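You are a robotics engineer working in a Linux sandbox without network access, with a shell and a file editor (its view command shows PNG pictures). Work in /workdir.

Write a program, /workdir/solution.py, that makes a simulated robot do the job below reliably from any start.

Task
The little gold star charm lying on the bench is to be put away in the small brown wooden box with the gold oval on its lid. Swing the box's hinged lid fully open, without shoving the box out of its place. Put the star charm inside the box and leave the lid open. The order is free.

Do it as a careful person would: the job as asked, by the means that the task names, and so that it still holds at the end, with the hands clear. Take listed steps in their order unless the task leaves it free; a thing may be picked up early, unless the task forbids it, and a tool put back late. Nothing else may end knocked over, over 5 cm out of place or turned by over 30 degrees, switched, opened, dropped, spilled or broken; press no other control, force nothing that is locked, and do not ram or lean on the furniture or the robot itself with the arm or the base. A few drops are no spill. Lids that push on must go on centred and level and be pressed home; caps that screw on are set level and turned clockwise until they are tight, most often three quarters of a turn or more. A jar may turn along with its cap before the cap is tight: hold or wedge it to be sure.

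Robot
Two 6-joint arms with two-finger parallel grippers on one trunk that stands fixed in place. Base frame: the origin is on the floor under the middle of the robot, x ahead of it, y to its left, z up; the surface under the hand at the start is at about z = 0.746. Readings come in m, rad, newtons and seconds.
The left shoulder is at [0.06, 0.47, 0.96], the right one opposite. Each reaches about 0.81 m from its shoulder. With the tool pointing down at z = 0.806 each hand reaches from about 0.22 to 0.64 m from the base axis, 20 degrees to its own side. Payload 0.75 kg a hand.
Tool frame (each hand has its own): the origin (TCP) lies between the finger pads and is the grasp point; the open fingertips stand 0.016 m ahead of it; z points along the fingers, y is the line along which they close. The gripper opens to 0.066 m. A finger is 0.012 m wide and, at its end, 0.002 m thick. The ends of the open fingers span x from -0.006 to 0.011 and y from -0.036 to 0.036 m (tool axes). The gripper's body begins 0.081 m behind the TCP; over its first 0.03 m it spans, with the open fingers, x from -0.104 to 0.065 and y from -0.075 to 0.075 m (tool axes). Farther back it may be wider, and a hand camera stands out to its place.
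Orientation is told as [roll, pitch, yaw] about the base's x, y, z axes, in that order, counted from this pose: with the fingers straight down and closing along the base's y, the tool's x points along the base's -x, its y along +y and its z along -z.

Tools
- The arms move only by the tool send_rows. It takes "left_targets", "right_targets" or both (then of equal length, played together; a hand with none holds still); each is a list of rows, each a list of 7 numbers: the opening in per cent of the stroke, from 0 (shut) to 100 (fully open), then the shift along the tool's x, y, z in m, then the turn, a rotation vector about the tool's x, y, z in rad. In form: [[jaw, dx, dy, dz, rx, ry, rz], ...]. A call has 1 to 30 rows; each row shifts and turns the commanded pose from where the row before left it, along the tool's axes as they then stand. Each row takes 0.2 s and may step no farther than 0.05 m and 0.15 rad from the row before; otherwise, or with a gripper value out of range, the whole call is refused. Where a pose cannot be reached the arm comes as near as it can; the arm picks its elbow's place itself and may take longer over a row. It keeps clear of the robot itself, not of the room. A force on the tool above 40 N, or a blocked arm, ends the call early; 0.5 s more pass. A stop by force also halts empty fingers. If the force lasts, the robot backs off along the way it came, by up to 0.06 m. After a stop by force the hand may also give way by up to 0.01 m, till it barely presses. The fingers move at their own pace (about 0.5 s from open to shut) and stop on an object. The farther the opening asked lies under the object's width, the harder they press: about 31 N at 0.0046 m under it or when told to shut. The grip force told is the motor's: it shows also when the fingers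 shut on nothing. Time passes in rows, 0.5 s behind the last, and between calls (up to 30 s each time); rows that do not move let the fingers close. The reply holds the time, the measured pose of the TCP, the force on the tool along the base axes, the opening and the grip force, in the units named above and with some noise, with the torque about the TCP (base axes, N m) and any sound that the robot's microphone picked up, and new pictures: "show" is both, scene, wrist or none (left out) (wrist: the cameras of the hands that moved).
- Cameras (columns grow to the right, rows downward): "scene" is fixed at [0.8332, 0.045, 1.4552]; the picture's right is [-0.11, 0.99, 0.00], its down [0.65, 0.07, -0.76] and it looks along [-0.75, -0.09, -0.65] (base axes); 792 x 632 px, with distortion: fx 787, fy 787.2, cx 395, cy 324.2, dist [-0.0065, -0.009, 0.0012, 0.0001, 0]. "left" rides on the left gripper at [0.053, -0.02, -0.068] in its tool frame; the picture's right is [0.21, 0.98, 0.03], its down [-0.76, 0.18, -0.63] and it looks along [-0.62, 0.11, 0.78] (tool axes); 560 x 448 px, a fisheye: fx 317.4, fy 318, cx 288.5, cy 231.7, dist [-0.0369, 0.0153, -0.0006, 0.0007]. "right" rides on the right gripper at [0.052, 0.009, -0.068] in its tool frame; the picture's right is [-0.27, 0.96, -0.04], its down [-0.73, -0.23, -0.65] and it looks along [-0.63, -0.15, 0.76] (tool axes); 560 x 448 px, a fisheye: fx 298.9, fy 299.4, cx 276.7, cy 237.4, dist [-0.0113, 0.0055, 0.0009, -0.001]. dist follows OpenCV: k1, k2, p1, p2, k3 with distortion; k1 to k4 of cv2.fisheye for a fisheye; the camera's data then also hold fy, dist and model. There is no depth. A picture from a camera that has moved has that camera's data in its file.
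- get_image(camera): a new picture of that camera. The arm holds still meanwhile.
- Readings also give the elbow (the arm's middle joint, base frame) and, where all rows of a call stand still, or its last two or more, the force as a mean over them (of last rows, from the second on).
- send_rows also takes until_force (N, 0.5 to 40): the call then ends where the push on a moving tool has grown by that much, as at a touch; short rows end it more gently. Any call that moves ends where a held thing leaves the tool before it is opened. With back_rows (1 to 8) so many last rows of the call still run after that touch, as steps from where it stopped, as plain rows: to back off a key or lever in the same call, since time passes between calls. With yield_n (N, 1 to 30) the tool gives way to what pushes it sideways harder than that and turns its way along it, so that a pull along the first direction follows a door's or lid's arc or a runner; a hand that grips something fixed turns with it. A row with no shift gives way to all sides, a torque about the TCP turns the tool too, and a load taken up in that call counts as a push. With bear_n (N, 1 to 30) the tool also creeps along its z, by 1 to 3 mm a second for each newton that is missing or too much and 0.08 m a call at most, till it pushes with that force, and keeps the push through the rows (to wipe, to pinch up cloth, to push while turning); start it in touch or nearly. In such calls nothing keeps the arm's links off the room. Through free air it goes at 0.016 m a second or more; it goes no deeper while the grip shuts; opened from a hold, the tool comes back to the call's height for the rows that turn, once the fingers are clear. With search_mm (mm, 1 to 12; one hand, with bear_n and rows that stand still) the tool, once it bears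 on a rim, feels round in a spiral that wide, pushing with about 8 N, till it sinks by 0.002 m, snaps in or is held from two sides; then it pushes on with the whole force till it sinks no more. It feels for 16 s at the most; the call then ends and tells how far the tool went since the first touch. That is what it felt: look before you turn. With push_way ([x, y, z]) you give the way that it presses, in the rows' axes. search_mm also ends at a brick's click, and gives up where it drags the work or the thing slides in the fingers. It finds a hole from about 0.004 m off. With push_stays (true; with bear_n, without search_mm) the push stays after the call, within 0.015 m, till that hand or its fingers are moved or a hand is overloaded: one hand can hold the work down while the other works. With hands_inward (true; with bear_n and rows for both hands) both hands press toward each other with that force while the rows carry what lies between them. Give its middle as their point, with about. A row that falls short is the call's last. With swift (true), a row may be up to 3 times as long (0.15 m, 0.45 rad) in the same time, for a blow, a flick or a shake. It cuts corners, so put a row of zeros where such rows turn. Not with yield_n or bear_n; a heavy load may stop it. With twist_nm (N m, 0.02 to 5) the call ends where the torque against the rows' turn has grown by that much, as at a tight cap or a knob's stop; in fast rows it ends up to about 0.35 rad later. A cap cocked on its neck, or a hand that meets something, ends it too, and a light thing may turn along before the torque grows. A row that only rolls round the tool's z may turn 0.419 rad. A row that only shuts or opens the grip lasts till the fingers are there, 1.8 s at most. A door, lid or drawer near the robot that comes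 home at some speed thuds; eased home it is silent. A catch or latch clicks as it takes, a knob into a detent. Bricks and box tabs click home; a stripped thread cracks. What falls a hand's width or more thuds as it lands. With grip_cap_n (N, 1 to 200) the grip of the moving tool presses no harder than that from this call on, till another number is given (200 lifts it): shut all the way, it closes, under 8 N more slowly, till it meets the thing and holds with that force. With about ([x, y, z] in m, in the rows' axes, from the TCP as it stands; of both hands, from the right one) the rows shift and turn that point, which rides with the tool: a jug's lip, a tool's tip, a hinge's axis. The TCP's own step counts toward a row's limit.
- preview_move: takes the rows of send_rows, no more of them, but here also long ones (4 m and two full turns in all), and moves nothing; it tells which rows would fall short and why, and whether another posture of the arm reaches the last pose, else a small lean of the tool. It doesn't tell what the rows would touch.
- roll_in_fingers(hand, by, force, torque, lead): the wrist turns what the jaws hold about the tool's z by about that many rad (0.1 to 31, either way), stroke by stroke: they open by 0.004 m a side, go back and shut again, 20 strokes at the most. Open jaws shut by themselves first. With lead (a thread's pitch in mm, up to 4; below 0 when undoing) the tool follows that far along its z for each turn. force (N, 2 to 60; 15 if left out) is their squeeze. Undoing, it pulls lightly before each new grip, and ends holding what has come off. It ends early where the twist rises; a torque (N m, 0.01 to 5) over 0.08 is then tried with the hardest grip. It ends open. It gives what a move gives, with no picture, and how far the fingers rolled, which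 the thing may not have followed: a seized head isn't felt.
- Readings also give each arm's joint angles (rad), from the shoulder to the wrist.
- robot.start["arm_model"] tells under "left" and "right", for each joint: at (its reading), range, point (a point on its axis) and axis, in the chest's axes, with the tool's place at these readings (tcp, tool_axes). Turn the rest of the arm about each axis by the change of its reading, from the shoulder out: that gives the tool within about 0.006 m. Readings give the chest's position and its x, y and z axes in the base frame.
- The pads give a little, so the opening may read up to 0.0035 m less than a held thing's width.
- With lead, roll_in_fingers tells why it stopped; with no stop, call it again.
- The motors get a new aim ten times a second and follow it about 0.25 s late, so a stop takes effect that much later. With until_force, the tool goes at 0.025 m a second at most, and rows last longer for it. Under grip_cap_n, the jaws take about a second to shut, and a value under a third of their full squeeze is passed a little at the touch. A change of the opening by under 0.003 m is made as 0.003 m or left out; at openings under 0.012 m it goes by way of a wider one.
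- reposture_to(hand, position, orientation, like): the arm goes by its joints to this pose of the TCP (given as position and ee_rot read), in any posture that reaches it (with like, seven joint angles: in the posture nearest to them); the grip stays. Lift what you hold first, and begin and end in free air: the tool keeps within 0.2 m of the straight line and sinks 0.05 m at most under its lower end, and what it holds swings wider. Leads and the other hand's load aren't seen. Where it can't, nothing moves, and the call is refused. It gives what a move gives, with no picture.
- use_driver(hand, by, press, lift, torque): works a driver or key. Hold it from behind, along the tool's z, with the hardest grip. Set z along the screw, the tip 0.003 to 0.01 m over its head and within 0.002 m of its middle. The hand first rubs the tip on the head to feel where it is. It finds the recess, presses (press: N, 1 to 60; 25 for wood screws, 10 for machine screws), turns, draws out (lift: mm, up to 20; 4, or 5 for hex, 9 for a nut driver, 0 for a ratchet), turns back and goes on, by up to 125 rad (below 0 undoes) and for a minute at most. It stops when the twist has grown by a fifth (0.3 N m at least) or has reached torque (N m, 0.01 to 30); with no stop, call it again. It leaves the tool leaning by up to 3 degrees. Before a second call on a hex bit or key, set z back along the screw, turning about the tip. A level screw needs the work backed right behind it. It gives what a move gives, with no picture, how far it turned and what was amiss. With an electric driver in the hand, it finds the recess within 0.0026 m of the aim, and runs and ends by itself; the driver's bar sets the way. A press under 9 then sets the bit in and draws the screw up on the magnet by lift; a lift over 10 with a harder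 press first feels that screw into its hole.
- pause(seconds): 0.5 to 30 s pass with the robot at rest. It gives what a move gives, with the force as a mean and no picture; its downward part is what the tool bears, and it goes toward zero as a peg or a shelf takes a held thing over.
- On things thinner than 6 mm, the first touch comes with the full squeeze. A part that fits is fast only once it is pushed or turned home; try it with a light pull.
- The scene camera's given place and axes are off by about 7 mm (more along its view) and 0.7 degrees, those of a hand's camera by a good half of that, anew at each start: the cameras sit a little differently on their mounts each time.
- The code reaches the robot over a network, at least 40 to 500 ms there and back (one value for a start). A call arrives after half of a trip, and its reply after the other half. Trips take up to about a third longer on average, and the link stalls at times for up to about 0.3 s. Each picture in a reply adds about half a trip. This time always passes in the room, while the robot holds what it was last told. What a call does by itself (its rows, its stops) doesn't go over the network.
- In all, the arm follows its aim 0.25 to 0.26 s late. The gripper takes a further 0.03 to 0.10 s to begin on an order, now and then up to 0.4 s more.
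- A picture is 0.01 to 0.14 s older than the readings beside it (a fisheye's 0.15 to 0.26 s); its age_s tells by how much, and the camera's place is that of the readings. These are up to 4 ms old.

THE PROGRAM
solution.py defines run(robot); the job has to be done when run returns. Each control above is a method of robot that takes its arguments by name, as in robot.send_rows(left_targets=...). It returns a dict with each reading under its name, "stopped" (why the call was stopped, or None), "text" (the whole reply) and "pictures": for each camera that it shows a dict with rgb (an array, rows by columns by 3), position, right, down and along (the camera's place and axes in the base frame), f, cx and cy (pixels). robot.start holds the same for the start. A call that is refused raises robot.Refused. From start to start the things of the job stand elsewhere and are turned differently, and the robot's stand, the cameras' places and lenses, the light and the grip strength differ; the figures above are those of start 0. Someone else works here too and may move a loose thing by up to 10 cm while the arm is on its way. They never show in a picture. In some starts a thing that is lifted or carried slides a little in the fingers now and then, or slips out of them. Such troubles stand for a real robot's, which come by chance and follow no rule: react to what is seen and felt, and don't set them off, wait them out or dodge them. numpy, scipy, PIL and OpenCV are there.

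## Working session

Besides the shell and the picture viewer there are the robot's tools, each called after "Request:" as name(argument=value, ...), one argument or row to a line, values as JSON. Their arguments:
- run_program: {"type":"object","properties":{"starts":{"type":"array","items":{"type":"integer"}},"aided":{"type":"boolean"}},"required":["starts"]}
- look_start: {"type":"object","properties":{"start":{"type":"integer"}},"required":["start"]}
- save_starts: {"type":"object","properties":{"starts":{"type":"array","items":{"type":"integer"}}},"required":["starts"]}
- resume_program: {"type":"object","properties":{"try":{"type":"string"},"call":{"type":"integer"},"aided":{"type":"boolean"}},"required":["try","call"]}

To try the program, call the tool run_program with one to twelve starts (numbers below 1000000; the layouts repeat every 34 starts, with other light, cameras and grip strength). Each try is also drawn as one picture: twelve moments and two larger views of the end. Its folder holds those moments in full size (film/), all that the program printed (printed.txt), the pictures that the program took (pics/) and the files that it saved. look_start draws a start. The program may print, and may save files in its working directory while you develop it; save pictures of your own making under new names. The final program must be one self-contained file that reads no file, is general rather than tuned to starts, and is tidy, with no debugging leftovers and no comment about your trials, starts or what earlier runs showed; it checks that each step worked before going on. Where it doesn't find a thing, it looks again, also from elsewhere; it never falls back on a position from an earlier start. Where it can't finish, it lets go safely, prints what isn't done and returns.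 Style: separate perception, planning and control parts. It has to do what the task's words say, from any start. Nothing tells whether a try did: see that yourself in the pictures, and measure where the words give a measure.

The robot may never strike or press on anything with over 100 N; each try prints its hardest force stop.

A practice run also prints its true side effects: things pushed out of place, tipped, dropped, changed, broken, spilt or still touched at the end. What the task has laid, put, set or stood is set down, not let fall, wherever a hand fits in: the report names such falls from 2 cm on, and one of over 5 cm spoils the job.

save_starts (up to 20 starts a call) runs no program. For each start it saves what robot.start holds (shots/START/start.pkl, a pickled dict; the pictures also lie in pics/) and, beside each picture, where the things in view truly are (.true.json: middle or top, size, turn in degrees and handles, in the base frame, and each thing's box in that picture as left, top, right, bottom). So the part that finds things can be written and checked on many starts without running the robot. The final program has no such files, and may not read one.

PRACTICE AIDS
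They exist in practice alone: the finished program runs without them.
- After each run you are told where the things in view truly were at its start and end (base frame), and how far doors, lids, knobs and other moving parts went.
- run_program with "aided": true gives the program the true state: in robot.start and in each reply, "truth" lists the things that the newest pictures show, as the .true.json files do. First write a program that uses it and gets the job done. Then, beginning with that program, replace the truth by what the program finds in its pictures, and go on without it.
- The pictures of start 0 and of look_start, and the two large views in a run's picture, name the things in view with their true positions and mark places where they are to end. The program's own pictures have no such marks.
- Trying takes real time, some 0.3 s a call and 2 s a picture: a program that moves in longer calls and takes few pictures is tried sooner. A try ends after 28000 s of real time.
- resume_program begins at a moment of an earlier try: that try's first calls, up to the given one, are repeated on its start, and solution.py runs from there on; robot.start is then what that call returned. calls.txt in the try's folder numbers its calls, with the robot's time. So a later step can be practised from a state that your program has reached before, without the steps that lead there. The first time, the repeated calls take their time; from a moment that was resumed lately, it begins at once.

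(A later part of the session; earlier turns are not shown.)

```bash
cd /workdir; cat src/13_star.py src/22_starplan.py src/30_arm.py
```

```text
# ---- the star

STAR_RADII = np.array([0.0142, 0.007])  # to its points and to its notches
STAR_HEIGHT = 0.006
POINT_TO_POINT = 2 * np.pi / 5
SURELY_STAR, LIKELY_STAR = 1.0, 0.82


@dataclass(frozen=True)
class Star:
    middle: np.ndarray
    yaw: float  # of one of its points
    score: float = 0.0  # the silhouette's match, plus how much worse it matches when turned, less any clutter around

    @property
    def pose(self):
        return upright(self.middle, self.yaw)

    def turned_like(self, other):
        """The same star, told by the point nearest to the other's."""
        return replace(self, yaw=self.yaw + POINT_TO_POINT * np.round((other.yaw - self.yaw) / POINT_TO_POINT))


def star_outline(yaw=0.0):
    return np.array([STAR_RADII[k % 2] * heading(yaw + k * POINT_TO_POINT / 2) for k in range(10)])


def plane_grid(low, high, z, cell):
    return np.stack(np.meshgrid(*(np.arange(a, b + cell / 2, cell) for a, b in zip(low, high)), z), -1)[:, :, 0]


def gold_map(picture, grid, cell, mirroring):
    """How golden the picture is on a grid. For a star that is mirroring a lamp, small white patches count too."""
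    pixels = picture.project(grid)
    gold = sample(picture.yellow - 0.3 * np.abs(picture.red), pixels) / 0.3
    if mirroring:
        gleam = sample(picture.gleam, pixels)
        disc = cv2.getStructuringElement(cv2.MORPH_ELLIPSE, (2 * round(0.009 / cell) + 1,) * 2)
        gold += np.clip((cv2.morphologyEx(gleam, cv2.MORPH_TOPHAT, disc) - 0.04) / 0.05, 0, 1.2) * (gleam > 0.88)
    return np.clip(gold, -0.2, 1) * picture.shows(pixels)


def star_silhouette(view, yaw, size, cell, half):
    """The star as it shows on the level through its middle, when seen along the view."""
    shape = np.zeros((3 * (2 * half + 1),) * 2, np.uint8)
    for height in np.linspace(-0.4, 0.4, 7) * STAR_HEIGHT:
        outline = (size * star_outline(yaw) + height * view / view[2])[:, :2] / cell
        cv2.fillPoly(shape, [np.round(16 * (3 * (outline + half) + 1)).astype(np.int32)], 255, shift=4)
    return cv2.resize(shape.astype(np.float32) / 255, None, fx=1 / 3, fy=1 / 3, interpolation=cv2.INTER_AREA)


def fit_star(picture, near, mirroring):
    """Match the star's silhouette around this point."""
    cell, half, slack = 0.0007, 24, 10
    grid = plane_grid(near[:2] - cell * (half + slack), near[:2] + cell * (half + slack), near[2], cell)
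    gold = gold_map(picture, grid, cell, mirroring)
    view, blur = near - picture.pose.origin, 1.0 / (cell * picture.pixels_per_metre(near))
    window = cv2.getStructuringElement(cv2.MORPH_ELLIPSE, (2 * half + 1,) * 2).astype(np.float32)
    window /= window.sum()
    mean, mean_square = (cv2.matchTemplate(gold ** power, window, cv2.TM_CCORR) for power in (1, 2))
    contrast = np.sqrt(np.maximum(mean_square - mean ** 2, 0.08 ** 2))  # an even patch matches nothing

    def match(yaw, size):
        shape = cv2.GaussianBlur(star_silhouette(view, yaw, size, cell, half), (0, 0), blur)
        shape -= (window * shape).sum()
        shape *= window / np.sqrt((window * shape ** 2).sum() + 1e-6)
        _, score, _, (column, row) = cv2.minMaxLoc(cv2.matchTemplate(gold, shape, cv2.TM_CCORR) / contrast)
        return Star(grid[row + half, column + half], yaw, score)

    rough = sorted((match(yaw, 1.0) for yaw in np.arange(8) * POINT_TO_POINT / 8), key=lambda star: star.score)
    fits = [match(rough[-1].yaw + step, size) for step in np.linspace(-0.08, 0.08, 5) for size in (0.9, 1.0, 1.1)]
    best = max(fits, key=lambda star: star.score)
    around = best.middle + [radius * heading(yaw) for radius in (0.026, 0.034) for yaw in np.arange(24) * np.pi / 12]
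    return replace(best, score=best.score + rough[-1].score - rough[0].score - 0.12 * unproven([picture], around))


def find_star(picture, z, enough, low=BENCH_LOW, high=BENCH_HIGH):
    """The star whose middle is at about this height, in this part of the bench; None if none scores enough."""
    cell = 0.002
    grid = plane_grid(low, high, z, cell)
    stars = []
    for mirroring in (False, True):
        gold = gold_map(picture, grid, cell, mirroring)
        spots = cv2.GaussianBlur(gold, (0, 0), 0.005 / cell) - cv2.GaussianBlur(gold, (0, 0), 0.014 / cell)
        peaks = (spots > 0.08) & (spots == cv2.dilate(spots, np.ones((9, 9), np.uint8)))
        stars += [fit_star(picture, near, mirroring) for near in grid[peaks][np.argsort(-spots[peaks])[:12]]]
    return max((star for star in stars if star.score > enough), key=lambda star: star.score, default=None)


def star_on_bench(picture, box):
    star = find_star(picture, box.pose.origin[2] + STAR_HEIGHT / 2, SURELY_STAR)
    return star if star and box.blocks()["body"].entry(picture.pose.origin, star.middle) > 1 else None


def refind_star(picture, star):
    """Look for the star where it last was, else all around there."""
    for reach, enough in ((0.015, SURELY_STAR), (0.15, SURELY_STAR), (0.015, LIKELY_STAR)):
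        seen = find_star(picture, star.middle[2], enough, star.middle[:2] - reach, star.middle[:2] + reach)
        if seen:
            return seen.turned_like(star)
    return None


def star_in_box(picture, box):
    """Whether the star shows inside the open box: as a patch far more golden than the rim, or by its shape."""
    picture = picture.without(box.blocks()["lid"], box.blocks()["tab"]).seen_from(box.pose.inverse() @ picture.pose)
    outer = BODY[1][:2]
    grid = plane_grid(-outer, outer, BODY[1][2], 0.001)
    pixels = picture.project(grid)
    gold = sample(picture.yellow - 0.6 * picture.red, pixels) * picture.shows(pixels)
    rim = (outer - np.abs(grid[..., :2])).min(-1) < WALL
    if cv2.erode(gold * ~rim, np.ones((4, 4), np.uint8)).max() > max(0.0, np.percentile(gold[rim], 70)) + 0.22:
        return True
    inner = outer - WALL - STAR_RADII[1]
    return find_star(picture, FLOOR + STAR_HEIGHT / 2, LIKELY_STAR, -inner, inner) is not None


# ---- the star

STAR_OPENINGS = (0.044, 0.034)
STAR_WIDTH = 0.0245
STAR_HOVER, BOX_HOVER = 0.09, 0.075
CARRY_HEIGHT = 0.11


@dataclass(frozen=True)
class Grip:
    """One finger on a point of the star, the other in the notch across from it, both down on the bench."""
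    hand: str
    corner: int  # of the star's outline, toward which the tool's y points
    lean: float  # about the line between the fingers
    opening: float

    def pose(self, star):
        yaw = star.yaw + self.corner * POINT_TO_POINT / 2
        axes = turn(yaw * UP) @ tool_axes([0, 1, 0], -UP) @ turn([0, self.lean, 0])
        lowest_edge, toward_point = 0.005 * np.tanh(2.5 * axes[2, 0]), 0.002 * (-1) ** self.corner
        return Pose(star.middle - STAR_HEIGHT / 2 * UP + axes @ [lowest_edge, toward_point, 0], axes)

    def star_in_hand(self):
        return self.pose(Star(np.zeros(3), 0.0)).inverse()

    def way_up(self, star):
        clear = backed_off(self.pose(star), STAR_HOVER)
        return [clear, clear.shifted((star.middle[2] + CARRY_HEIGHT - clear.origin[2]) * UP)]

    def likeness(self, other):
        """1 for the same grip, 0 for a quite different one."""
        return max(0.0, 1 - abs(self.lean - other.lean)) * (self.hand == other.hand and self.corner == other.corner)

    def effort(self, model, star):
        strain = model.strain(self.pose(star))
        if np.isinf(strain):
            return strain
        strain = max(strain, *map(model.strain, self.way_up(star)))
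        return strain + 2.5 * self.lean ** 2 + 80 * (STAR_OPENINGS[0] - self.opening)

    def room(self, model, star, box):
        solid = [PLATFORM, *box.blocks().values(), *(Block(box.pose, *part) for part in CRANK)]
        return min(model.clearance(pose, self.opening, solid) for pose in [self.pose(star), *self.way_up(star)])

    def risk(self, model, star, box, pictures):
        """A cost for coming near the box, its crank or the platform, or where other things may stand."""
        pose = self.pose(star)
        points = pose.to_world(model.hand_points(self.opening))
        low = points[points[:, 2] < star.middle[2] + 0.1]
        in_sweep = Block(box.pose, *CRANK_SWEEP).distance(low).min() < 0.004
        doubt = 0.3 * lowness(model, pose, box) + 10 * unproven(pictures, low)
        return crowding(self.room(model, star, box) - 0.003, 0.02) + 2 * in_sweep + doubt


def best_grip(model, star, box, pictures, failed=()):
    """This hand's best grip on the star, rather unlike those that have failed, and its cost."""
    grips = [Grip(model.hand, *how) for how in itertools.product(range(10), np.linspace(-0.9, 0.9, 13), STAR_OPENINGS)]
    return cheapest(grips, lambda grip: grip.effort(model, star) + sum(map(grip.likeness, failed)) ** 2,
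                    lambda grip: grip.risk(model, star, box, pictures))


def plan_grip(models, star, box, pictures, failed, relay_cost):
    """The best grip on the star, counting what it then takes to get it into the box."""
    direct = {hand: plan_release(model, box.opened, None)[1] for hand, model in models.items()}
    grips = {hand: best_grip(model, star, box, pictures, failed) for hand, model in models.items()}
    hand, _ = cheapest(HANDS, lambda hand: grips[hand][1],
                       lambda hand: min(direct[hand], relay_cost + direct[other_hand(hand)]))
    return hand and grips[hand][0]


def lid_would_bar(models, star, box, pictures):
    """Whether the star will be far harder to take once the lid is open."""
    now, later = (min(best_grip(model, star, state, pictures)[1] for model in models.values())
                  for state in (box, box.opened))
    return later > now + 3


def plan_relay(models, grip, box, pictures):
    """Where to lay the held star for the hand that best reaches into the box."""
    giver, taker = models[grip.hand], min(models.values(), key=lambda model: plan_release(model, box, None)[1])

    def as_laid(spot):
        return min((Star(spot, yaw) for yaw in np.arange(12) * np.pi / 6),
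                   key=lambda star: grip.effort(giver, star) + crowding(room(grip.pose(star)), 0.05))

    def room(pose):
        return min(o.distance(pose.to_world(giver.bulk[::7])).min() for o in obstacles_with(box)[1:]) - 0.01

    def rough_cost(star):
        outward = unit(level(star.middle - taker.shoulder))
        taking = min(taker.strain(Pose(star.middle, tool_axes(-outward, lean * outward - UP))) + 2.5 * lean ** 2
                     for lean in (0, 0.3, 0.6))
        around = star.middle + np.vstack([star_outline(), 3 * star_outline()])
        return grip.effort(giver, star) + taking + 15 * unproven(pictures, around)

    def risks(star):
        risk = grip.risk(giver, star, box, pictures)
        return risk if np.isinf(risk) else risk + 0.5 * best_grip(taker, star, box, pictures)[1]

    spots = plane_grid([0.25, -0.21], [0.425, 0.21], box.pose.origin[2] + STAR_HEIGHT / 2, 0.035).reshape(-1, 3)
    return cheapest(map(as_laid, spots), rough_cost, risks)[0]


def inner_obstacles(box):
    """The walls, the figure and the lid, in the box's frame."""
    low, high = BODY
    walls = [Block(WORLD, *corners) for gap in np.diag(high - low - WALL)[:2]
             for corners in ((low, high - gap), (low + gap, high))]
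    blocks = Box(WORLD, box.angle).blocks()
    return walls + [Block(WORLD, *FIGURE), blocks["lid"], blocks["tab"]]


def plan_release(model, box, held):
    """The hand's pose, in the box's frame, that brings the star nearest to the floor beside the figure, and its cost.

    The jaws stand across the box and lean away from the lid. held is the star's pose in the hand, if known.
    """
    obstacles = inner_obstacles(box)
    star = (held or WORLD).to_world(np.vstack([star_outline() + side * STAR_HEIGHT / 2 * UP for side in (-1, 1)]))
    hand = model.hand_points(STAR_WIDTH + 0.003)
    points = np.vstack([hand[hand[:, 2] > -0.135], *(star - back * UP for back in np.linspace(0, 0.036, 5))])
    margins = 0.015 * np.linalg.norm(points, axis=1)
    spots = np.array(list(itertools.product(np.linspace(-0.018, -0.003, 4), (0.029, 0.033, 0.036),
                                            FLOOR + np.linspace(0.008, 0.017, 4))))
    best_spots = {}

    def pose_of(option, spot):
        end, forward, sideways, roll = option
        return Pose(spot * [1, end, 1], tool_axes(heading(roll), [-forward, sideways, -1]))

    def effort(option):
        pose = box.pose @ pose_of(option, spots.mean(0))
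        return max(model.strain(pose), model.strain(backed_off(pose, BOX_HOVER)))

    def tightness(option):
        placed = pose_of(option, np.zeros(3)).to_world(points) + spots[:, None] * [1, option[0], 1]
        near = np.min([obstacle.distance(placed.mean(0)) for obstacle in obstacles], axis=0) < 0.02
        clearances = np.min([(o.distance(placed[:, near]) - margins[near]).min(1) for o in obstacles], axis=0)
        gaps = placed[..., 2].min(1) - FLOOR
        costs = [crowding(clearance, 0.007) + max(130 * gap, -600 * gap) for clearance, gap in zip(clearances, gaps)]
        best_spots[option] = spots[np.argmin(costs)]
        return min(costs) + cramping(model, box.pose @ pose_of(option, best_spots[option]), STAR_WIDTH, box)

    rolls = [side * np.pi / 2 + more for side in (-1, 1) for more in np.linspace(-0.5, 0.5, 5)]
    options = itertools.product((-1, 1), (0.22, 0.32, 0.42, 0.52), np.linspace(-0.6, 0.6, 9), rolls)
    best, cost = cheapest(options, effort, tightness)
    return best and pose_of(best, best_spots[best]), cost


# =================================================================== control

# Per joint: how far the aim leads it on average, and how much more or less when it moves up or down.
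OFFSET = np.array([0.0, -0.0065, -0.0005, 0.0, 0.0, 0.0])
PLAY = np.array([0.003, 0.0175, 0.0075, 0.004, 0.004, 0.0035])
STIFFNESS = np.array([200, 225, 300, 65, 80, 15])
SWAY = np.array([0.008, 0.012, 0.026, 0.02, 0.02, 0.02])
STRAIGHT = 0.43  # the elbow's reading below which the arm is about straight
REST_POSTURE = [0.1, -0.15, 0.0, 1.75, 0.0, 1.55, 0.1]  # either arm's readings in its rest pose
TOOL_DOWN = np.diag([-1.0, 1.0, -1.0])  # the tool's axes from which its orientation is counted
AIM_NOISE = np.array([0.0005] * 3 + [0.0045] * 3)  # of the pose that the motors are told


class Setback(Exception):
    """A step has not worked."""


class Impasse(Setback):
    """A step has failed in a way that trying again is unlikely to mend."""


class NoWay(Setback):
    """A hand cannot get to its goal without coming too near to something."""


class Friction:
    """A Kalman filter over the joints' offset and play, which change as the arm moves."""

    def __init__(self):
        self.state = np.r_[OFFSET, PLAY]
        self.covariance = self.doubt = np.diag(np.r_[0.4 * PLAY, 0.25 * PLAY] ** 2)

    def lead(self, way):
        return self.state[:6] + way * self.state[6:]

    def learn(self, way, lead, distance, noise):
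        self.covariance = self.covariance + min(1.0, distance / 1.5) * (self.doubt - self.covariance)
        moved = way != 0
        slopes = np.hstack([np.eye(6), np.diag(way)])[moved]
        noise = (noise + np.diag(0.06 * PLAY) ** 2)[np.ix_(moved, moved)]
        gain = self.covariance @ slopes.T @ np.linalg.inv(slopes @ self.covariance @ slopes.T + noise)
        self.state = self.state + gain @ (lead - self.lead(way))[moved]
        self.covariance = self.covariance - gain @ slopes @ self.covariance


class Arm:
    """Moves one soft arm accurately, by leading each joint by what its friction takes."""

    def __init__(self, robot, hand, arms):
        self.robot, self.hand, self.arms = robot, hand, arms
        self.width = self.opening = robot.start[hand + "_width"]
        picture = Picture(robot.start["pictures"][hand])
        picture = picture.seen_from(self._tool(robot.start).inverse() @ picture.pose)
        self.camera, _ = fit_camera_mount(picture, self.width)
        self.model = ArmModel(robot.start, hand, self.camera.origin)
        self.aim = self.joints = self.model.inverse(self._tool(robot.start) @ TIP_IN_TOOL)
        self.elbow = robot.start[hand + "_joint angles"][3]
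        self.friction = Friction()

    @property
    def pose(self):
        return self.model.pose_at(self.joints)

    def blocks(self):
        return self.model.blocks(self.pose, self.width)

    def _tool(self, reply):
        axes = Rotation.from_euler("xyz", reply[self.hand + "_ee_rot"]).as_matrix() @ TOOL_DOWN
        return Pose(np.array(reply[self.hand + "_position"]), axes)

    def read(self, reply):
        """Take in a reply; False if the robot has given up this hand's aim."""
        self.joints = self.model.inverse(self._tool(reply) @ TIP_IN_TOOL)
        self.width, self.load = reply[self.hand + "_width"], np.array(reply[self.hand + "_force"])
        self.torque = np.array(reply[self.hand + "_wrist_torque"])
        self.elbow = reply[self.hand + "_joint angles"][3]
        self.stop = reply["stopped"] or ""
        kept = not self.stop and f"{self.hand} hand out of reach" not in reply["text"]
        if not kept:
            self.aim = self.joints
        return kept

    def _share(self, reply):
        """Let both arms read a reply; False if this one's aim has been given up."""
        return {hand: arm.read(reply) for hand, arm in self.arms.items()}[self.hand]

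    def _rows(self, aims):
        """The rows that lead the joints through these aims and let them come to rest, call by call."""
        tools = [self.model.forward(aim) @ TIP_IN_TOOL.inverse() for aim in [self.aim, *aims, aims[-1]]]
        tools = tools[:1] + [pose for a, b in zip(tools, tools[1:]) for pose in between(a, b, 0.049, 0.149)]
        steps = [a.inverse() @ b for a, b in zip(tools, tools[1:])]
        jaw = min(100.0, 100 * self.opening / STROKE)
        rows = [np.r_[jaw, step.origin, rotvec_of(step.axes)].tolist() for step in steps]
        return [{self.hand + "_targets": rows[first:first + 30]} for first in range(0, len(rows), 30)]

    def _play(self, aims, **options):
        """Lead the joints through these aims; False if the robot stops short."""
        for rows in self._rows(aims):
            try:
                reply = self.robot.send_rows(**rows, **options)
            except self.robot.Refused as refusal:
                raise Setback(f"a move of the {self.hand} hand was refused: {refusal}") from refusal
            if not self._share(reply):
                if not self.stop:  # out of reach: the aim stays ahead of the joints
                    self.aim = self.joints + np.clip(aims[-1] - self.joints, *map(self.friction.lead, (-1, 1)))
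                return False
        self.aim = aims[-1]
        return True

    def _send(self, aims, **options):
        """Play the aims. Go on after a stop for mere friction, in a stretched arm, or for a thing that is let go."""
        for _ in range(5):
            if self._play(aims, **options):
                return
            mere_friction = "force" in self.stop and self.joints[2] < STRETCHED
            let_go = "left the tool" in self.stop and self.opening > 0
            if not (mere_friction or let_go):
                break
            aims = aims[np.linalg.norm(np.array(aims) - self.joints, axis=1).argmin():]
        raise Setback(f"the {self.hand} hand was stopped: {self.stop or 'out of reach'}")

    def _aim_noise(self, joints):
        """The covariance of the joints' aims."""
        root = np.linalg.solve(self.model.slopes(joints), np.diag(AIM_NOISE))
        return root @ root.T

    def follow(self, route, free=True):
        """Go through these joint angles. A free move, touching nothing, also tells the joints' friction."""
        route = np.vstack([self.joints, route])
        steps = np.diff(route, axis=0)
        ways = np.sign(np.vstack([steps[0], steps]))
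        self._send(route + self.friction.lead(ways))
        noise = self._aim_noise(self.joints)
        last_stretch = (steps * np.cumprod(ways[:0:-1] == ways[-1], axis=0)[::-1]).sum(0)
        clear = free & (last_stretch ** 2 > 2 * np.diag(noise))
        self.friction.learn(ways[-1] * clear, self.aim - self.joints, np.abs(steps[:, :5]).sum(0).max(), noise)

    def limber(self):
        """Sway a little, to learn the joints' friction in this posture."""
        sway = np.array([[1, -1, -1, 1, 1, 1], [0, 0, -2, 0, 2, 0], [-1, 1, -1, 1, 1, -1], [0] * 6]) * SWAY
        for joints in self.joints + sway:
            self.follow([joints])

    def glide(self, poses, step=0.01, free=True):
        """Go in straight lines through these poses, by this much in each row."""
        stops = [self.pose, *poses]
        route = [self.model.joints_for(pose) for a, b in zip(stops, stops[1:]) for pose in between(a, b, step, 0.06)]
        least = min(0.0, self.model.leeway(self.joints).min())
        if min(self.model.leeway(joints).min() for joints in route) < least:
            raise Setback(f"the {self.hand} hand cannot reach that far")
        self.follow(route, free)

    def settle(self, pose, tolerance=0.0013):
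        for _ in range(4):
            off = self.pose.inverse() @ pose
            if np.abs(off.origin).max() < tolerance and np.linalg.norm(rotvec_of(off.axes)) < 0.03:
                return
            self.glide([pose])

    def fold(self):
        """Rows could buckle a straight arm the wrong way, so it goes to its rest pose by its joints."""
        rest = rest_pose(self.model)
        position = (rest @ TIP_IN_TOOL.inverse()).origin.tolist()
        with suppress(self.robot.Refused):
            reply = self.robot.reposture_to(hand=self.hand, position=position, orientation=[0, 0, 0], like=REST_POSTURE)
            self.aim = self.model.inverse(rest)
            self._share(reply)

    def travel(self, goal, obstacles):
        if self.elbow < STRAIGHT and UNSEEN_BENCH.distance(self.pose.origin) > 0.05:
            self.fold()
        route = plan_route(self.model, self.pose, goal, max(self.width, self.opening), obstacles)
        if route is None:
            raise NoWay(f"the {self.hand} hand finds no free way")
        self.follow(route)

    def _wind_up(self, force, torque=(0, 0, 0)):
        """How far the aim has to lie beyond the joints for the fingertips to bear with this force and torque."""
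        return np.r_[force, torque] @ self.model.slopes(self.joints) / STIFFNESS

    def _ease_to(self, aim):
        """Go to this aim, or as far toward it as the robot allows, which keeps even the aim clear of itself."""
        for change in np.outer([1, 0.5, 0.25], aim - self.aim):
            aims = np.linspace(self.aim, self.aim + change, int(np.abs(change).max() / 0.025) + 2)[1:]
            if "fall short" not in self.robot.preview_move(**self._rows(aims)[0])["text"]:
                return self._send(aims)

    def urge(self, start, goal, force, torque):
        """Go on from about the start to the goal, bearing on the work with this force and torque."""
        joints = self.model.joints_for(goal)
        way = np.clip((joints - self.model.joints_for(start)) / 0.002, -1, 1)
        self._ease_to(joints + self.friction.lead(way) + self._wind_up(force, torque))

    def relax(self):
        self._ease_to(self.joints + self.friction.lead(0))

    def bear_down(self, force, way):
        """Press this way on what the fingertips touch, till the motors tell this downward force."""
        height = self.pose.origin[2]
        for _ in range(6):
            missing = force - self.load[2]
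            if missing < 3:
                break
            self._ease_to(self.aim + self._wind_up(min(10.0, 0.7 * missing) * way))
            if self.pose.origin[2] < height - 0.01:
                raise Setback(f"nothing bears the {self.hand} hand")

    def touch_down(self, pose):
        """Lower the fingertips, from just above this pose, till something bears them."""
        self.settle(pose.shifted(0.008 * UP))
        for depth in np.arange(-0.002, 0.025, 0.004):
            before = self.pose.origin[2]
            self.glide([pose.shifted(-depth * UP)], 0.003, free=False)
            sunk, lag = before - self.pose.origin[2], self.pose.origin[2] - pose.origin[2] + depth
            if (sunk < 0.002 and lag > 0.003) or (self.load[2] > 17 and lag > 0.0015):
                break
        else:
            raise Setback(f"the {self.hand} hand does not feel the bench")
        touch = self.pose
        self.relax()
        if self.pose.origin[2] > touch.origin[2] + 0.001:
            self.glide([touch], 0.002, free=False)

    def set_jaws(self, opening, force=200):
        self.opening = opening
        self._send([self.aim], grip_cap_n=force)

    def look(self):
        picture = Picture(self.robot.get_image(camera=self.hand)["pictures"][self.hand])
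        picture.hidden = finger_mask(picture.seen_from(self.camera), self.width)
        return picture.seen_from(self.pose @ TIP_IN_TOOL.inverse() @ self.camera)
```

```bash
cd /workdir; cat src/20_kin.py src/21_plan.py
```

```text
# ================================================================== planning
# A hand's pose is that of its fingertips: the tool's axes, set midway between the fingers' ends.

TIP_IN_TOOL = Pose(FINGERTIP, np.eye(3))
STROKE = 0.066
FORCE_LIMIT = 40  # the reading at which the robot ends a move
STRETCHED = 0.8  # the elbow's bend below which mere friction reads like a large force
HAND_PARTS = [([-0.038, -0.077, -0.125], [0.038, 0.077, -0.079]),  # the fingers' rail
              ([-0.107, -0.023, -0.145], [-0.030, 0.023, -0.084]),  # the housing on its back
              ([-0.035, -0.035, -0.230], [0.035, 0.035, -0.125])]   # the wrist
LINK_RADIUS = 0.04


def tool_axes(camera_side, pointing):
    """Tool axes whose z points this way and whose x, the camera's side, is nearest to that way."""
    z = unit(pointing)
    y = unit(np.cross(z, camera_side))
    return np.column_stack([np.cross(y, z), y, z])


def backed_off(pose, distance):
    return pose.shifted(-distance * pose.axes[:, 2])


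def between(a, b, step=0.02, angle_step=0.1):
    """Poses along the straight way from a to b, without a."""
    way = a.step_to(b)
    count = int(max(np.linalg.norm(way[:3]) / step, np.linalg.norm(way[3:]) / angle_step)) + 1
    return [a.nudged(way * k / count) for k in range(1, count + 1)]


def skin(low, high, spacing=0.02):
    """Points on the faces of a cuboid."""
    grid = np.array(list(itertools.product(*(np.linspace(a, b, int((b - a) / spacing) + 2)
                                             for a, b in zip(low, high)))))
    return grid[(np.isclose(grid, low) | np.isclose(grid, high)).any(1)]


class ArmModel:
    """An arm's kinematics and shape, and how far each joint truly stands from where it is read.

    Joints: the waist's heading, the upper arm's lean, the elbow's bend, the wrist's roll, pitch and roll.
    """

    def __init__(self, start, hand, camera):
        told = start["arm_model"][hand]
        shoulder, elbow, wrist = np.array(told["point"])[[1, 3, 5]]
        self.hand = hand
        self.shoulder = np.array(start["chest position"]) + shoulder
        self.upper, self.fore = np.linalg.norm(elbow - shoulder), np.linalg.norm(wrist - elbow)
        self.wrist_to_tip = FINGERTIP + UP * np.linalg.norm(told["tcp"] - wrist)
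        self.most_pitch, self.most_roll = np.array(told["range"])[5:, 1]
        self.zeros = np.zeros(6)
        self.eye = camera - FINGERTIP
        self.parts = HAND_PARTS + [([0.03, camera[1] - 0.018, -0.11], camera + [0.015, 0.018, 0.013])]
        self.bulk = np.vstack([skin(*part) for part in self.parts]) - FINGERTIP
        self.finger = np.vstack([finger_section(0, 1, back) for back in np.arange(0, 0.096, 0.005)]) - FINGERTIP

    def elbow(self, joints):
        return self.shoulder + self.upper * (np.sin(joints[1]) * heading(joints[0]) + np.cos(joints[1]) * UP)

    def forward(self, joints):
        forearm = Rotation.from_euler("ZY", [joints[0], joints[1] + joints[2]]).as_matrix()
        axes = forearm @ Rotation.from_euler("ZYZ", joints[3:]).as_matrix()
        return Pose(self.elbow(joints) + self.fore * forearm[:, 2] + axes @ self.wrist_to_tip, axes)

    def inverse(self, pose):
        """Beyond reach, the elbow's bend comes out as zero."""
        x, y, z = pose.to_world(-self.wrist_to_tip) - self.shoulder
        a, b = self.upper, self.fore
        bend = np.arccos(np.clip((x * x + y * y + z * z - a * a - b * b) / (2 * a * b), -1, 1))
        lean = np.arctan2(np.hypot(x, y), z) - np.arctan2(b * np.sin(bend), a + b * np.cos(bend))
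        waist = np.arctan2(y, x)
        wrist = Rotation.from_euler("ZY", [waist, lean + bend]).as_matrix().T @ pose.axes
        return np.array([waist, lean, bend, np.arctan2(wrist[1, 2], wrist[0, 2]),
                         np.arccos(np.clip(wrist[2, 2], -1, 1)), np.arctan2(wrist[2, 1], -wrist[2, 0])])

    def pose_at(self, joints):
        """The true pose at these readings of the joints."""
        return self.forward(joints + self.zeros)

    def joints_for(self, pose):
        return self.inverse(pose) - self.zeros

    def slopes(self, joints):
        """How the hand shifts (rows 0 to 2) and turns (rows 3 to 5) with each joint."""
        here = self.pose_at(joints)
        return np.column_stack([here.step_to(self.pose_at(joints + step)) for step in 1e-4 * np.eye(6)]) / 1e-4

    def leeway(self, joints):
        """How far (rad) the arm is from being stretched, from a straight wrist and from its stops."""
        _, _, bend, twist, pitch, roll = joints
        return np.array([bend - 0.15, 2.6 - bend, 1.9 - abs(twist), pitch - 0.15,
                         self.most_pitch - pitch, self.most_roll - abs(roll)])

    def strain(self, pose):
        """A cost that grows as the leeway shrinks; inf where too little is left for corrections."""
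        leeway = self.leeway(self.joints_for(pose))
        if leeway.min() < 0.17:
            return np.inf
        return float(((0.25 / leeway) ** 2).sum() + 20 * max(0, 0.7 - leeway[0]) ** 2)

    def hand_points(self, width):
        finger = self.finger + [0, width / 2, 0]
        return np.vstack([finger, finger * [1, -1, 1], self.bulk])

    def clearances(self, pose, width, obstacles):
        """The arm's room from each obstacle, less what a point is uncertain by so far from the fingertips."""
        local = self.hand_points(width)
        links = np.linspace(pose.to_world(-self.wrist_to_tip), self.elbow(self.inverse(pose)), 12)
        points = np.vstack([pose.to_world(local), links])
        margins = np.r_[0.09 * (np.linalg.norm(local[:, [0, 2]], axis=1) - 0.035),
                        np.full(len(links), LINK_RADIUS + 0.02)]
        return np.array([(obstacle.distance(points) - margins).min() for obstacle in obstacles])

    def clearance(self, pose, width, obstacles):
        return float(self.clearances(pose, width, obstacles).min())

    def blocks(self, pose, width):
        """The arm as an obstacle to the other one."""
        tool = pose @ TIP_IN_TOOL.inverse()
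        blocks = [Block(tool, *map(np.array, part)) for part in self.parts]
        for back in (0.0, 0.032, 0.064):
            corners = np.vstack([finger_section(width, side, back + k) for side in (-1, 1) for k in (0, 0.032)])
            blocks.append(Block(tool, corners.min(0), corners.max(0)))
        elbow = self.elbow(self.inverse(pose))
        for end in (self.shoulder, pose.to_world(-self.wrist_to_tip)):
            frame = Pose(elbow, tool_axes(UP + level(elbow - end), end - elbow))
            blocks.append(Block(frame, np.full(3, -LINK_RADIUS), LINK_RADIUS + UP * np.linalg.norm(end - elbow)))
        return blocks


# ---- what is in the way

UNSEEN_BENCH = Block(WORLD, np.array([0.15, -2, 0]), np.array([2, 2, BENCH_Z + 0.16]))
CRANK_SWEEP = np.array([0.04, -0.024, 0.006]), np.array([0.078, 0.024, 0.04])
CRANK = [(np.array([0.04, -0.005, 0.024]), np.array([0.059, 0.022, 0.035])),  # its axle and arm, and its knob
         (np.array([0.052, 0.011, 0.018]), np.array([0.078, 0.024, 0.036]))]


def surroundings(box):
    bench = Block(WORLD, np.array([0.15, -2, 0]), np.array([2, 2, box.pose.origin[2]]))
    return [bench, PLATFORM]


def obstacles_with(box):
    if box is None:
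        return [UNSEEN_BENCH, PLATFORM]
    blocks = box.blocks()
    return surroundings(box) + [blocks["body"], blocks["lid"], Block(box.pose, *CRANK_SWEEP)]


def crowding(clearance, wanted):
    return np.inf if clearance < 0 else 3 * max(0.0, 1 - clearance / wanted) ** 2


def lowness(model, pose, box):
    """A cost for a hand that hangs low over the bench's back, where other things stand."""
    x, _, z = (pose.to_world(model.bulk) - box.pose.origin[2] * UP).T
    return 3 * (np.clip((x - 0.38) / 0.08, 0, 1) * np.clip((0.15 - z) / 0.06, 0, None) ** 2).max()


def cramping(model, pose, width, box):
    return lowness(model, pose, box) + crowding(model.clearance(pose, width, surroundings(box)), 0.02)


def cheapest(options, rough_cost, extra_cost):
    """The option whose two costs add up least, and that sum; the extra one is slow to work out."""
    best, least = None, np.inf
    for cost, option in sorted(((rough_cost(o), o) for o in options), key=lambda pair: pair[0]):
        if cost >= least:
            break
        cost += extra_cost(option)
        if cost < least:
            best, least = option, cost
    return best, least


def leaning_axes(leans, headings=12, rolls=8):
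    """Tool axes that point down with these leans, all around and rolled every way."""
    for lean in leans:
        for way, roll in itertools.product(range(headings if lean else 1), range(rolls)):
            yield (turn(lean * heading(2 * np.pi * way / headings))
                   @ tool_axes(heading(2 * np.pi * roll / rolls), -UP))


def lean_of(pose):
    return float(np.arccos(np.clip(-pose.axes[2, 2], -1, 1)))


# ---- ways through the air

DETOURS = np.array([[0, -1, 0, 0, 0.3, 0], [0, -1.3, 0.9, 0, 0.3, 0]])  # of the joints: upward, and up and inward


def rest_pose(model):
    side = np.sign(model.shoulder[1])
    return Pose(np.array([0.37, 0.44 * side, BENCH_Z + 0.29]), tool_axes([-1, 0, 0], -UP))


def plan_view(model, target, distance, side, obstacles):
    """A pose whose fingers point at the target from this far, so that the camera sees it from about this side."""
    poses = (backed_off(Pose(target, axes), distance) for axes in leaning_axes((0, 0.2, 0.4, 0.6, 0.8)))

    def effort(pose):
        slant = np.linalg.norm(unit(pose.to_world(model.eye) - target) - unit(side))
        return model.strain(pose) + 1.5 * lean_of(pose) ** 2 + 5 * slant ** 2 + 0.3 * pose.axes[0, 0]

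    return cheapest(poses, effort, lambda pose: crowding(model.clearance(pose, STROKE, obstacles) - 0.01, 0.03))[0]


def plan_front_view(models, box):
    """A hand and its pose from which the camera looks into the seam under the lid's front edge."""
    poses = [Pose(box.tab - axes @ [-aside, 0, ahead], axes) for axes in leaning_axes((0, 0.2, 0.4, 0.6), rolls=12)
             for aside, ahead in ((0.0, 0.05), (0.04, 0.04))]

    def effort(option):
        model, pose = models[option[0]], option[1]
        facing = unit(pose.to_world(model.eye) - box.tab) @ box.front
        return model.strain(pose) + lean_of(pose) ** 2 + 150 * (facing - 0.63) ** 2

    def tightness(option):
        model, pose = models[option[0]], option[1]
        return lowness(model, pose, box) + crowding(model.clearance(pose, STROKE, obstacles_with(box)) - 0.005, 0.025)

    return cheapest(itertools.product(models, poses), effort, tightness)[0]


def plan_route(model, start, goal, width, obstacles):
    """Joint angles that lead from one pose to another, arching around what is in the way; None if none do."""
    a, b = model.joints_for(start), model.joints_for(goal)
    share = np.linspace(0, 1, int(np.abs(b - a).max() / 0.08) + 10)[1:, None]
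    ends = np.array([start.origin, goal.origin])
    at_ends = np.array([model.clearances(pose, width, obstacles) for pose in (start, goal)]) - 0.003

    def ease(joints):
        """1 with the room wanted, 0 with the least that will do. A tight end excuses only the way near it."""
        pose = model.pose_at(joints)
        wanted = (at_ends + 0.15 * np.linalg.norm(ends - pose.origin, axis=1)[:, None]).min(0).clip(None, 0.035)
        return 1 + ((model.clearances(pose, width, obstacles) - wanted) / np.maximum(0.6 * wanted, 0.002)).min()

    best, most = None, 0.0
    for size, detour in [(0, 0), *itertools.product((0.08, 0.16, 0.28, 0.42), DETOURS)]:
        way = a + share * (b - a) + size * np.sqrt(np.abs(np.sin(np.pi * share))) * detour
        if size and min(model.leeway(joints).min() for joints in way) < 0:
            continue
        least = min(map(ease, np.vstack([way, (way + np.vstack([a, way[:-1]])) / 2])))
        if least >= 1:
            return way
        if least > most:
            best, most = way, least
    return best


# ---- the lid

PINCH = np.array([0.0915, 0.0, 0.002])  # in the lid's frame
TAB_OPENING = 0.036
APPROACH = 0.04
WALL_TOUCH = np.array([0.037, 0.06, 0.045])  # in the box's frame
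MOST_TWIST = 0.17
STRADDLE_LEANS = (-0.25, -0.15, -0.07, 0.0, 0.12, 0.22)
HOLDING_FORCE = 25


@dataclass(frozen=True)
class Stroke:
    """A pinch on the tab's two sides, with which the hand turns along with the lid for a stretch."""
    hand: str
    camera_side: int  # 1: the camera is on the box's front side
    slant: float      # the hand's lean along the hinge ...
    lean: float       # ... and toward the box's front, as it takes the tab
    begin: float      # the lid's angles
    end: float

    def pose(self, box, angle):
        """The hand's pose at this angle of the lid."""
        axes = turn([0, self.begin - angle, 0]) @ turn([self.slant, 0, 0]) @ turn([0, self.lean, 0])
        axes = box.pose.axes @ axes @ tool_axes([self.camera_side, 0, 0], -UP)
        return Pose(replace(box, angle=angle).lid.to_world(PINCH) + axes @ [0.001 * self.camera_side, 0, 0.003], axes)

    def awkwardness(self):
        """Slanted jaws hold worse, and fingers square to the lid may graze its front edge."""
        return 25 * self.slant ** 2 + 12 * max(0.0, 0.5 - self.lean - self.begin) ** 2 + 0.5 * (self.camera_side < 0)


def strokes(hands, begin, ends):
    leans = [lean for lean in np.arange(-0.3, 1.06, 0.125) if 0.15 < lean + begin < 2.2]
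    for hand, side, slant, lean, end in itertools.product(hands, (1, -1), (0, -0.15, 0.15, -0.3, 0.3), leans, ends):
        yield Stroke(hand, side, slant, lean, begin, end)


def plan_stroke(models, box, poses):
    """The next stroke toward the lid's stop: a long one, by a hand that has little to turn from its pose."""
    way = FULLY_OPEN - box.angle

    def stages(stroke):
        on_arc = [stroke.pose(box, angle) for angle in np.linspace(stroke.begin, stroke.end, 4)]
        return on_arc + [backed_off(on_arc[0], APPROACH), backed_off(on_arc[-1], APPROACH)]

    def effort(stroke):
        to_turn = np.linalg.norm(rotvec_of(poses[stroke.hand].axes.T @ stroke.pose(box, box.angle).axes))
        return (max(models[stroke.hand].strain(pose) + lean_of(pose) ** 2 for pose in stages(stroke))
                + stroke.awkwardness() + 0.7 * way / (stroke.end - stroke.begin) + 0.1 * to_turn)

    def tightness(stroke):
        return max(cramping(models[stroke.hand], pose, TAB_OPENING, box) for pose in stages(stroke))

    return cheapest(strokes(models, box.angle, box.angle + way / np.array([1, 2, 3, 5])), effort, tightness)[0]


@dataclass(frozen=True)
class Straddle:
    """A wide grip with one finger on the tab and the other's tip on a side wall of the box.

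    Twisting it lifts the lid out of its catch, with no pull on the box. The fingers' ends are too close
    together for it, so they reach well below the tab, which thus meets a wider gap.
    """
    hand: str
    camera_side: int
    wall: int    # the side of the box, along its y
    lean: float  # of the fingers' rear edges, toward the box's front

    def pose(self, box, entered=1.0, aside=0.0, up=0.0):
        """The hand's pose in the grip; or swung in only by a share, with the wall's finger aside and up from there."""
        rear = 2 if self.camera_side > 0 else 1
        stand_off = 0.0079 + max(-0.028 * self.lean, 0.006 * self.lean)  # keeps the tab's finger off the box's front
        swing, upright_edge = entered * stand_off / STROKE - 0.01, np.arctan(abs(FINGER_FLARE[rear, 0])) + 0.02
        axes = Rotation.from_euler("ZXY", [self.wall * swing, self.wall * (0.09 - 2 * up), upright_edge]).as_matrix()
        axes = turn([0, self.lean, 0]) @ axes @ tool_axes([self.camera_side, 0, 0], -UP)
        corner = finger_section(STROKE, -self.wall * self.camera_side, 0)[rear] - FINGERTIP
        out = (1 - entered) * stand_off + 0.0036 * (1 - entered) ** 2
        place = (WALL_TOUCH + [out, aside, up + 0.03 * self.lean]) * [1, self.wall, 1]
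        return box.pose @ Pose(place - axes @ corner, axes)

    def before_box(self, box, up):
        return self.pose(box, 0.0, -0.002 - 0.2 * min(up, 0.03), up)

    def way_in(self, box):
        """The one finger comes to lean on the tab, then the other swings in around the box's corner."""
        return [self.pose(box, 0.0, 0.0035), self.pose(box, 0.5, 0.0035), self.pose(box, 1.0, 0.0025)]

    def axis(self, box):
        return -self.wall * box.front

    def wall_finger(self, pose):
        return pose.to_world([0, -self.wall * self.camera_side * STROKE / 2, 0])

    def twisted(self, box, pose, angle):
        return pose.turned_about(self.wall_finger(pose), angle * self.axis(box))

    def twist_of(self, pose):
        """How far the tab's finger has been turned up above the other."""
        return np.arcsin(self.wall * self.camera_side * pose.axes[2, 1])

    def swung_out(self, box, pose):
        """Turned about the tab till the other finger is off the wall."""
        return pose.turned_about(box.tab, min(-0.15, 0.4 * self.lean - 0.15) * self.wall * UP)

    def way_out(self, box, pose):
        """From wherever the grip has got to: off the wall, off the tab, and up."""
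        drift = pose.to_world(self.pose(box).to_local(box.tab)) - box.tab
        off_wall = self.way_in(box)[0].shifted(level(drift) + max(drift[2], 0.002) * UP)
        away = 0.012 * box.front - 0.007 * self.wall * box.side
        above = self.before_box(box, 0.055).shifted(level(drift) + away / 3)
        return [off_wall, off_wall.shifted(away + 0.003 * UP), above]


@dataclass(frozen=True)
class Hold:
    """Shut fingertips set on the lid just in front of the hinge, where pressing holds the box but not the lid."""
    hand: str
    axes: np.ndarray
    end: int  # of the hinge, along the box's y

    def pose(self, box):
        corners = (np.vstack([finger_section(0, side, 0) for side in (-1, 1)]) - FINGERTIP) @ self.axes.T
        lowest = np.average(corners, axis=0, weights=np.exp(-corners[:, 2] / 0.0005))
        return Pose(box.lid.to_world([0.006, 0.05 * self.end, LID[1][2]]) - lowest, self.axes)


def firmest_press(joints):
    """The most force (N) to press down with, such that friction on top of it stays under the robot's limit."""
    friction = 8 + 10 / np.sin(joints[2] / 2 + 1e-6)
    return float(np.sqrt(np.clip((FORCE_LIMIT - 2) ** 2 - friction ** 2, 0, HOLDING_FORCE ** 2)))


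def straddle_options(model, box, wall):
    """The straddles that this arm can make, each with its cost."""
    for side, lean in itertools.product((1, -1), STRADDLE_LEANS):
        straddle = Straddle(model.hand, side, wall, lean)
        pose = straddle.pose(box)
        stages = [straddle.before_box(box, APPROACH), pose, straddle.twisted(box, pose, MOST_TWIST)]
        strain = max(map(model.strain, stages))
        if np.isfinite(strain):
            stretch = max(0.0, STRETCHED - model.joints_for(pose)[2])
            awkwardness = 100 * stretch ** 2 + 12 * abs(lean) + 40 * lean ** 2
            yield strain + awkwardness + cramping(model, pose, STROKE, box), straddle


def hold_options(model, box, end):
    """The holds that this arm can make, each with its cost."""
    for axes in leaning_axes((0, 0.2, 0.4, 0.6, 0.8, 1.0)):
        hold = Hold(model.hand, axes, end)
        pose = hold.pose(box)
        strain = max(model.strain(pose), model.strain(pose.shifted(APPROACH * UP)))
        if np.isfinite(strain):
            weakness = HOLDING_FORCE - firmest_press(model.joints_for(pose))
            no_room_to_press = 2 * crowding(model.clearance(pose, 0, [PLATFORM]), 0.06)  # the aim lies that far below
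            yield strain + lean_of(pose) ** 2 + 0.4 * weakness + no_room_to_press + cramping(model, pose, 0, box), hold


def plan_unlatch(models, box):
    """A straddle for one hand and a hold for the other, clear of each other; None if there are none."""
    pairs, bulk = [], {}
    for twister, wall in itertools.product(HANDS, (1, -1)):
        twists = list(straddle_options(models[twister], box, wall))
        bulk.update({straddle: models[twister].blocks(straddle.pose(box), STROKE) for _, straddle in twists})
        pairs += itertools.product(twists, hold_options(models[other_hand(twister)], box, -wall) if twists else [])

    def closeness(pair):
        (_, straddle), (_, hold) = pair
        return crowding(models[hold.hand].clearance(hold.pose(box), 0, bulk[straddle]), 0.025)

    pair, _ = cheapest(pairs, lambda pair: pair[0][0] + pair[1][0], closeness)
    return pair and (pair[0][1], pair[1][1])
```

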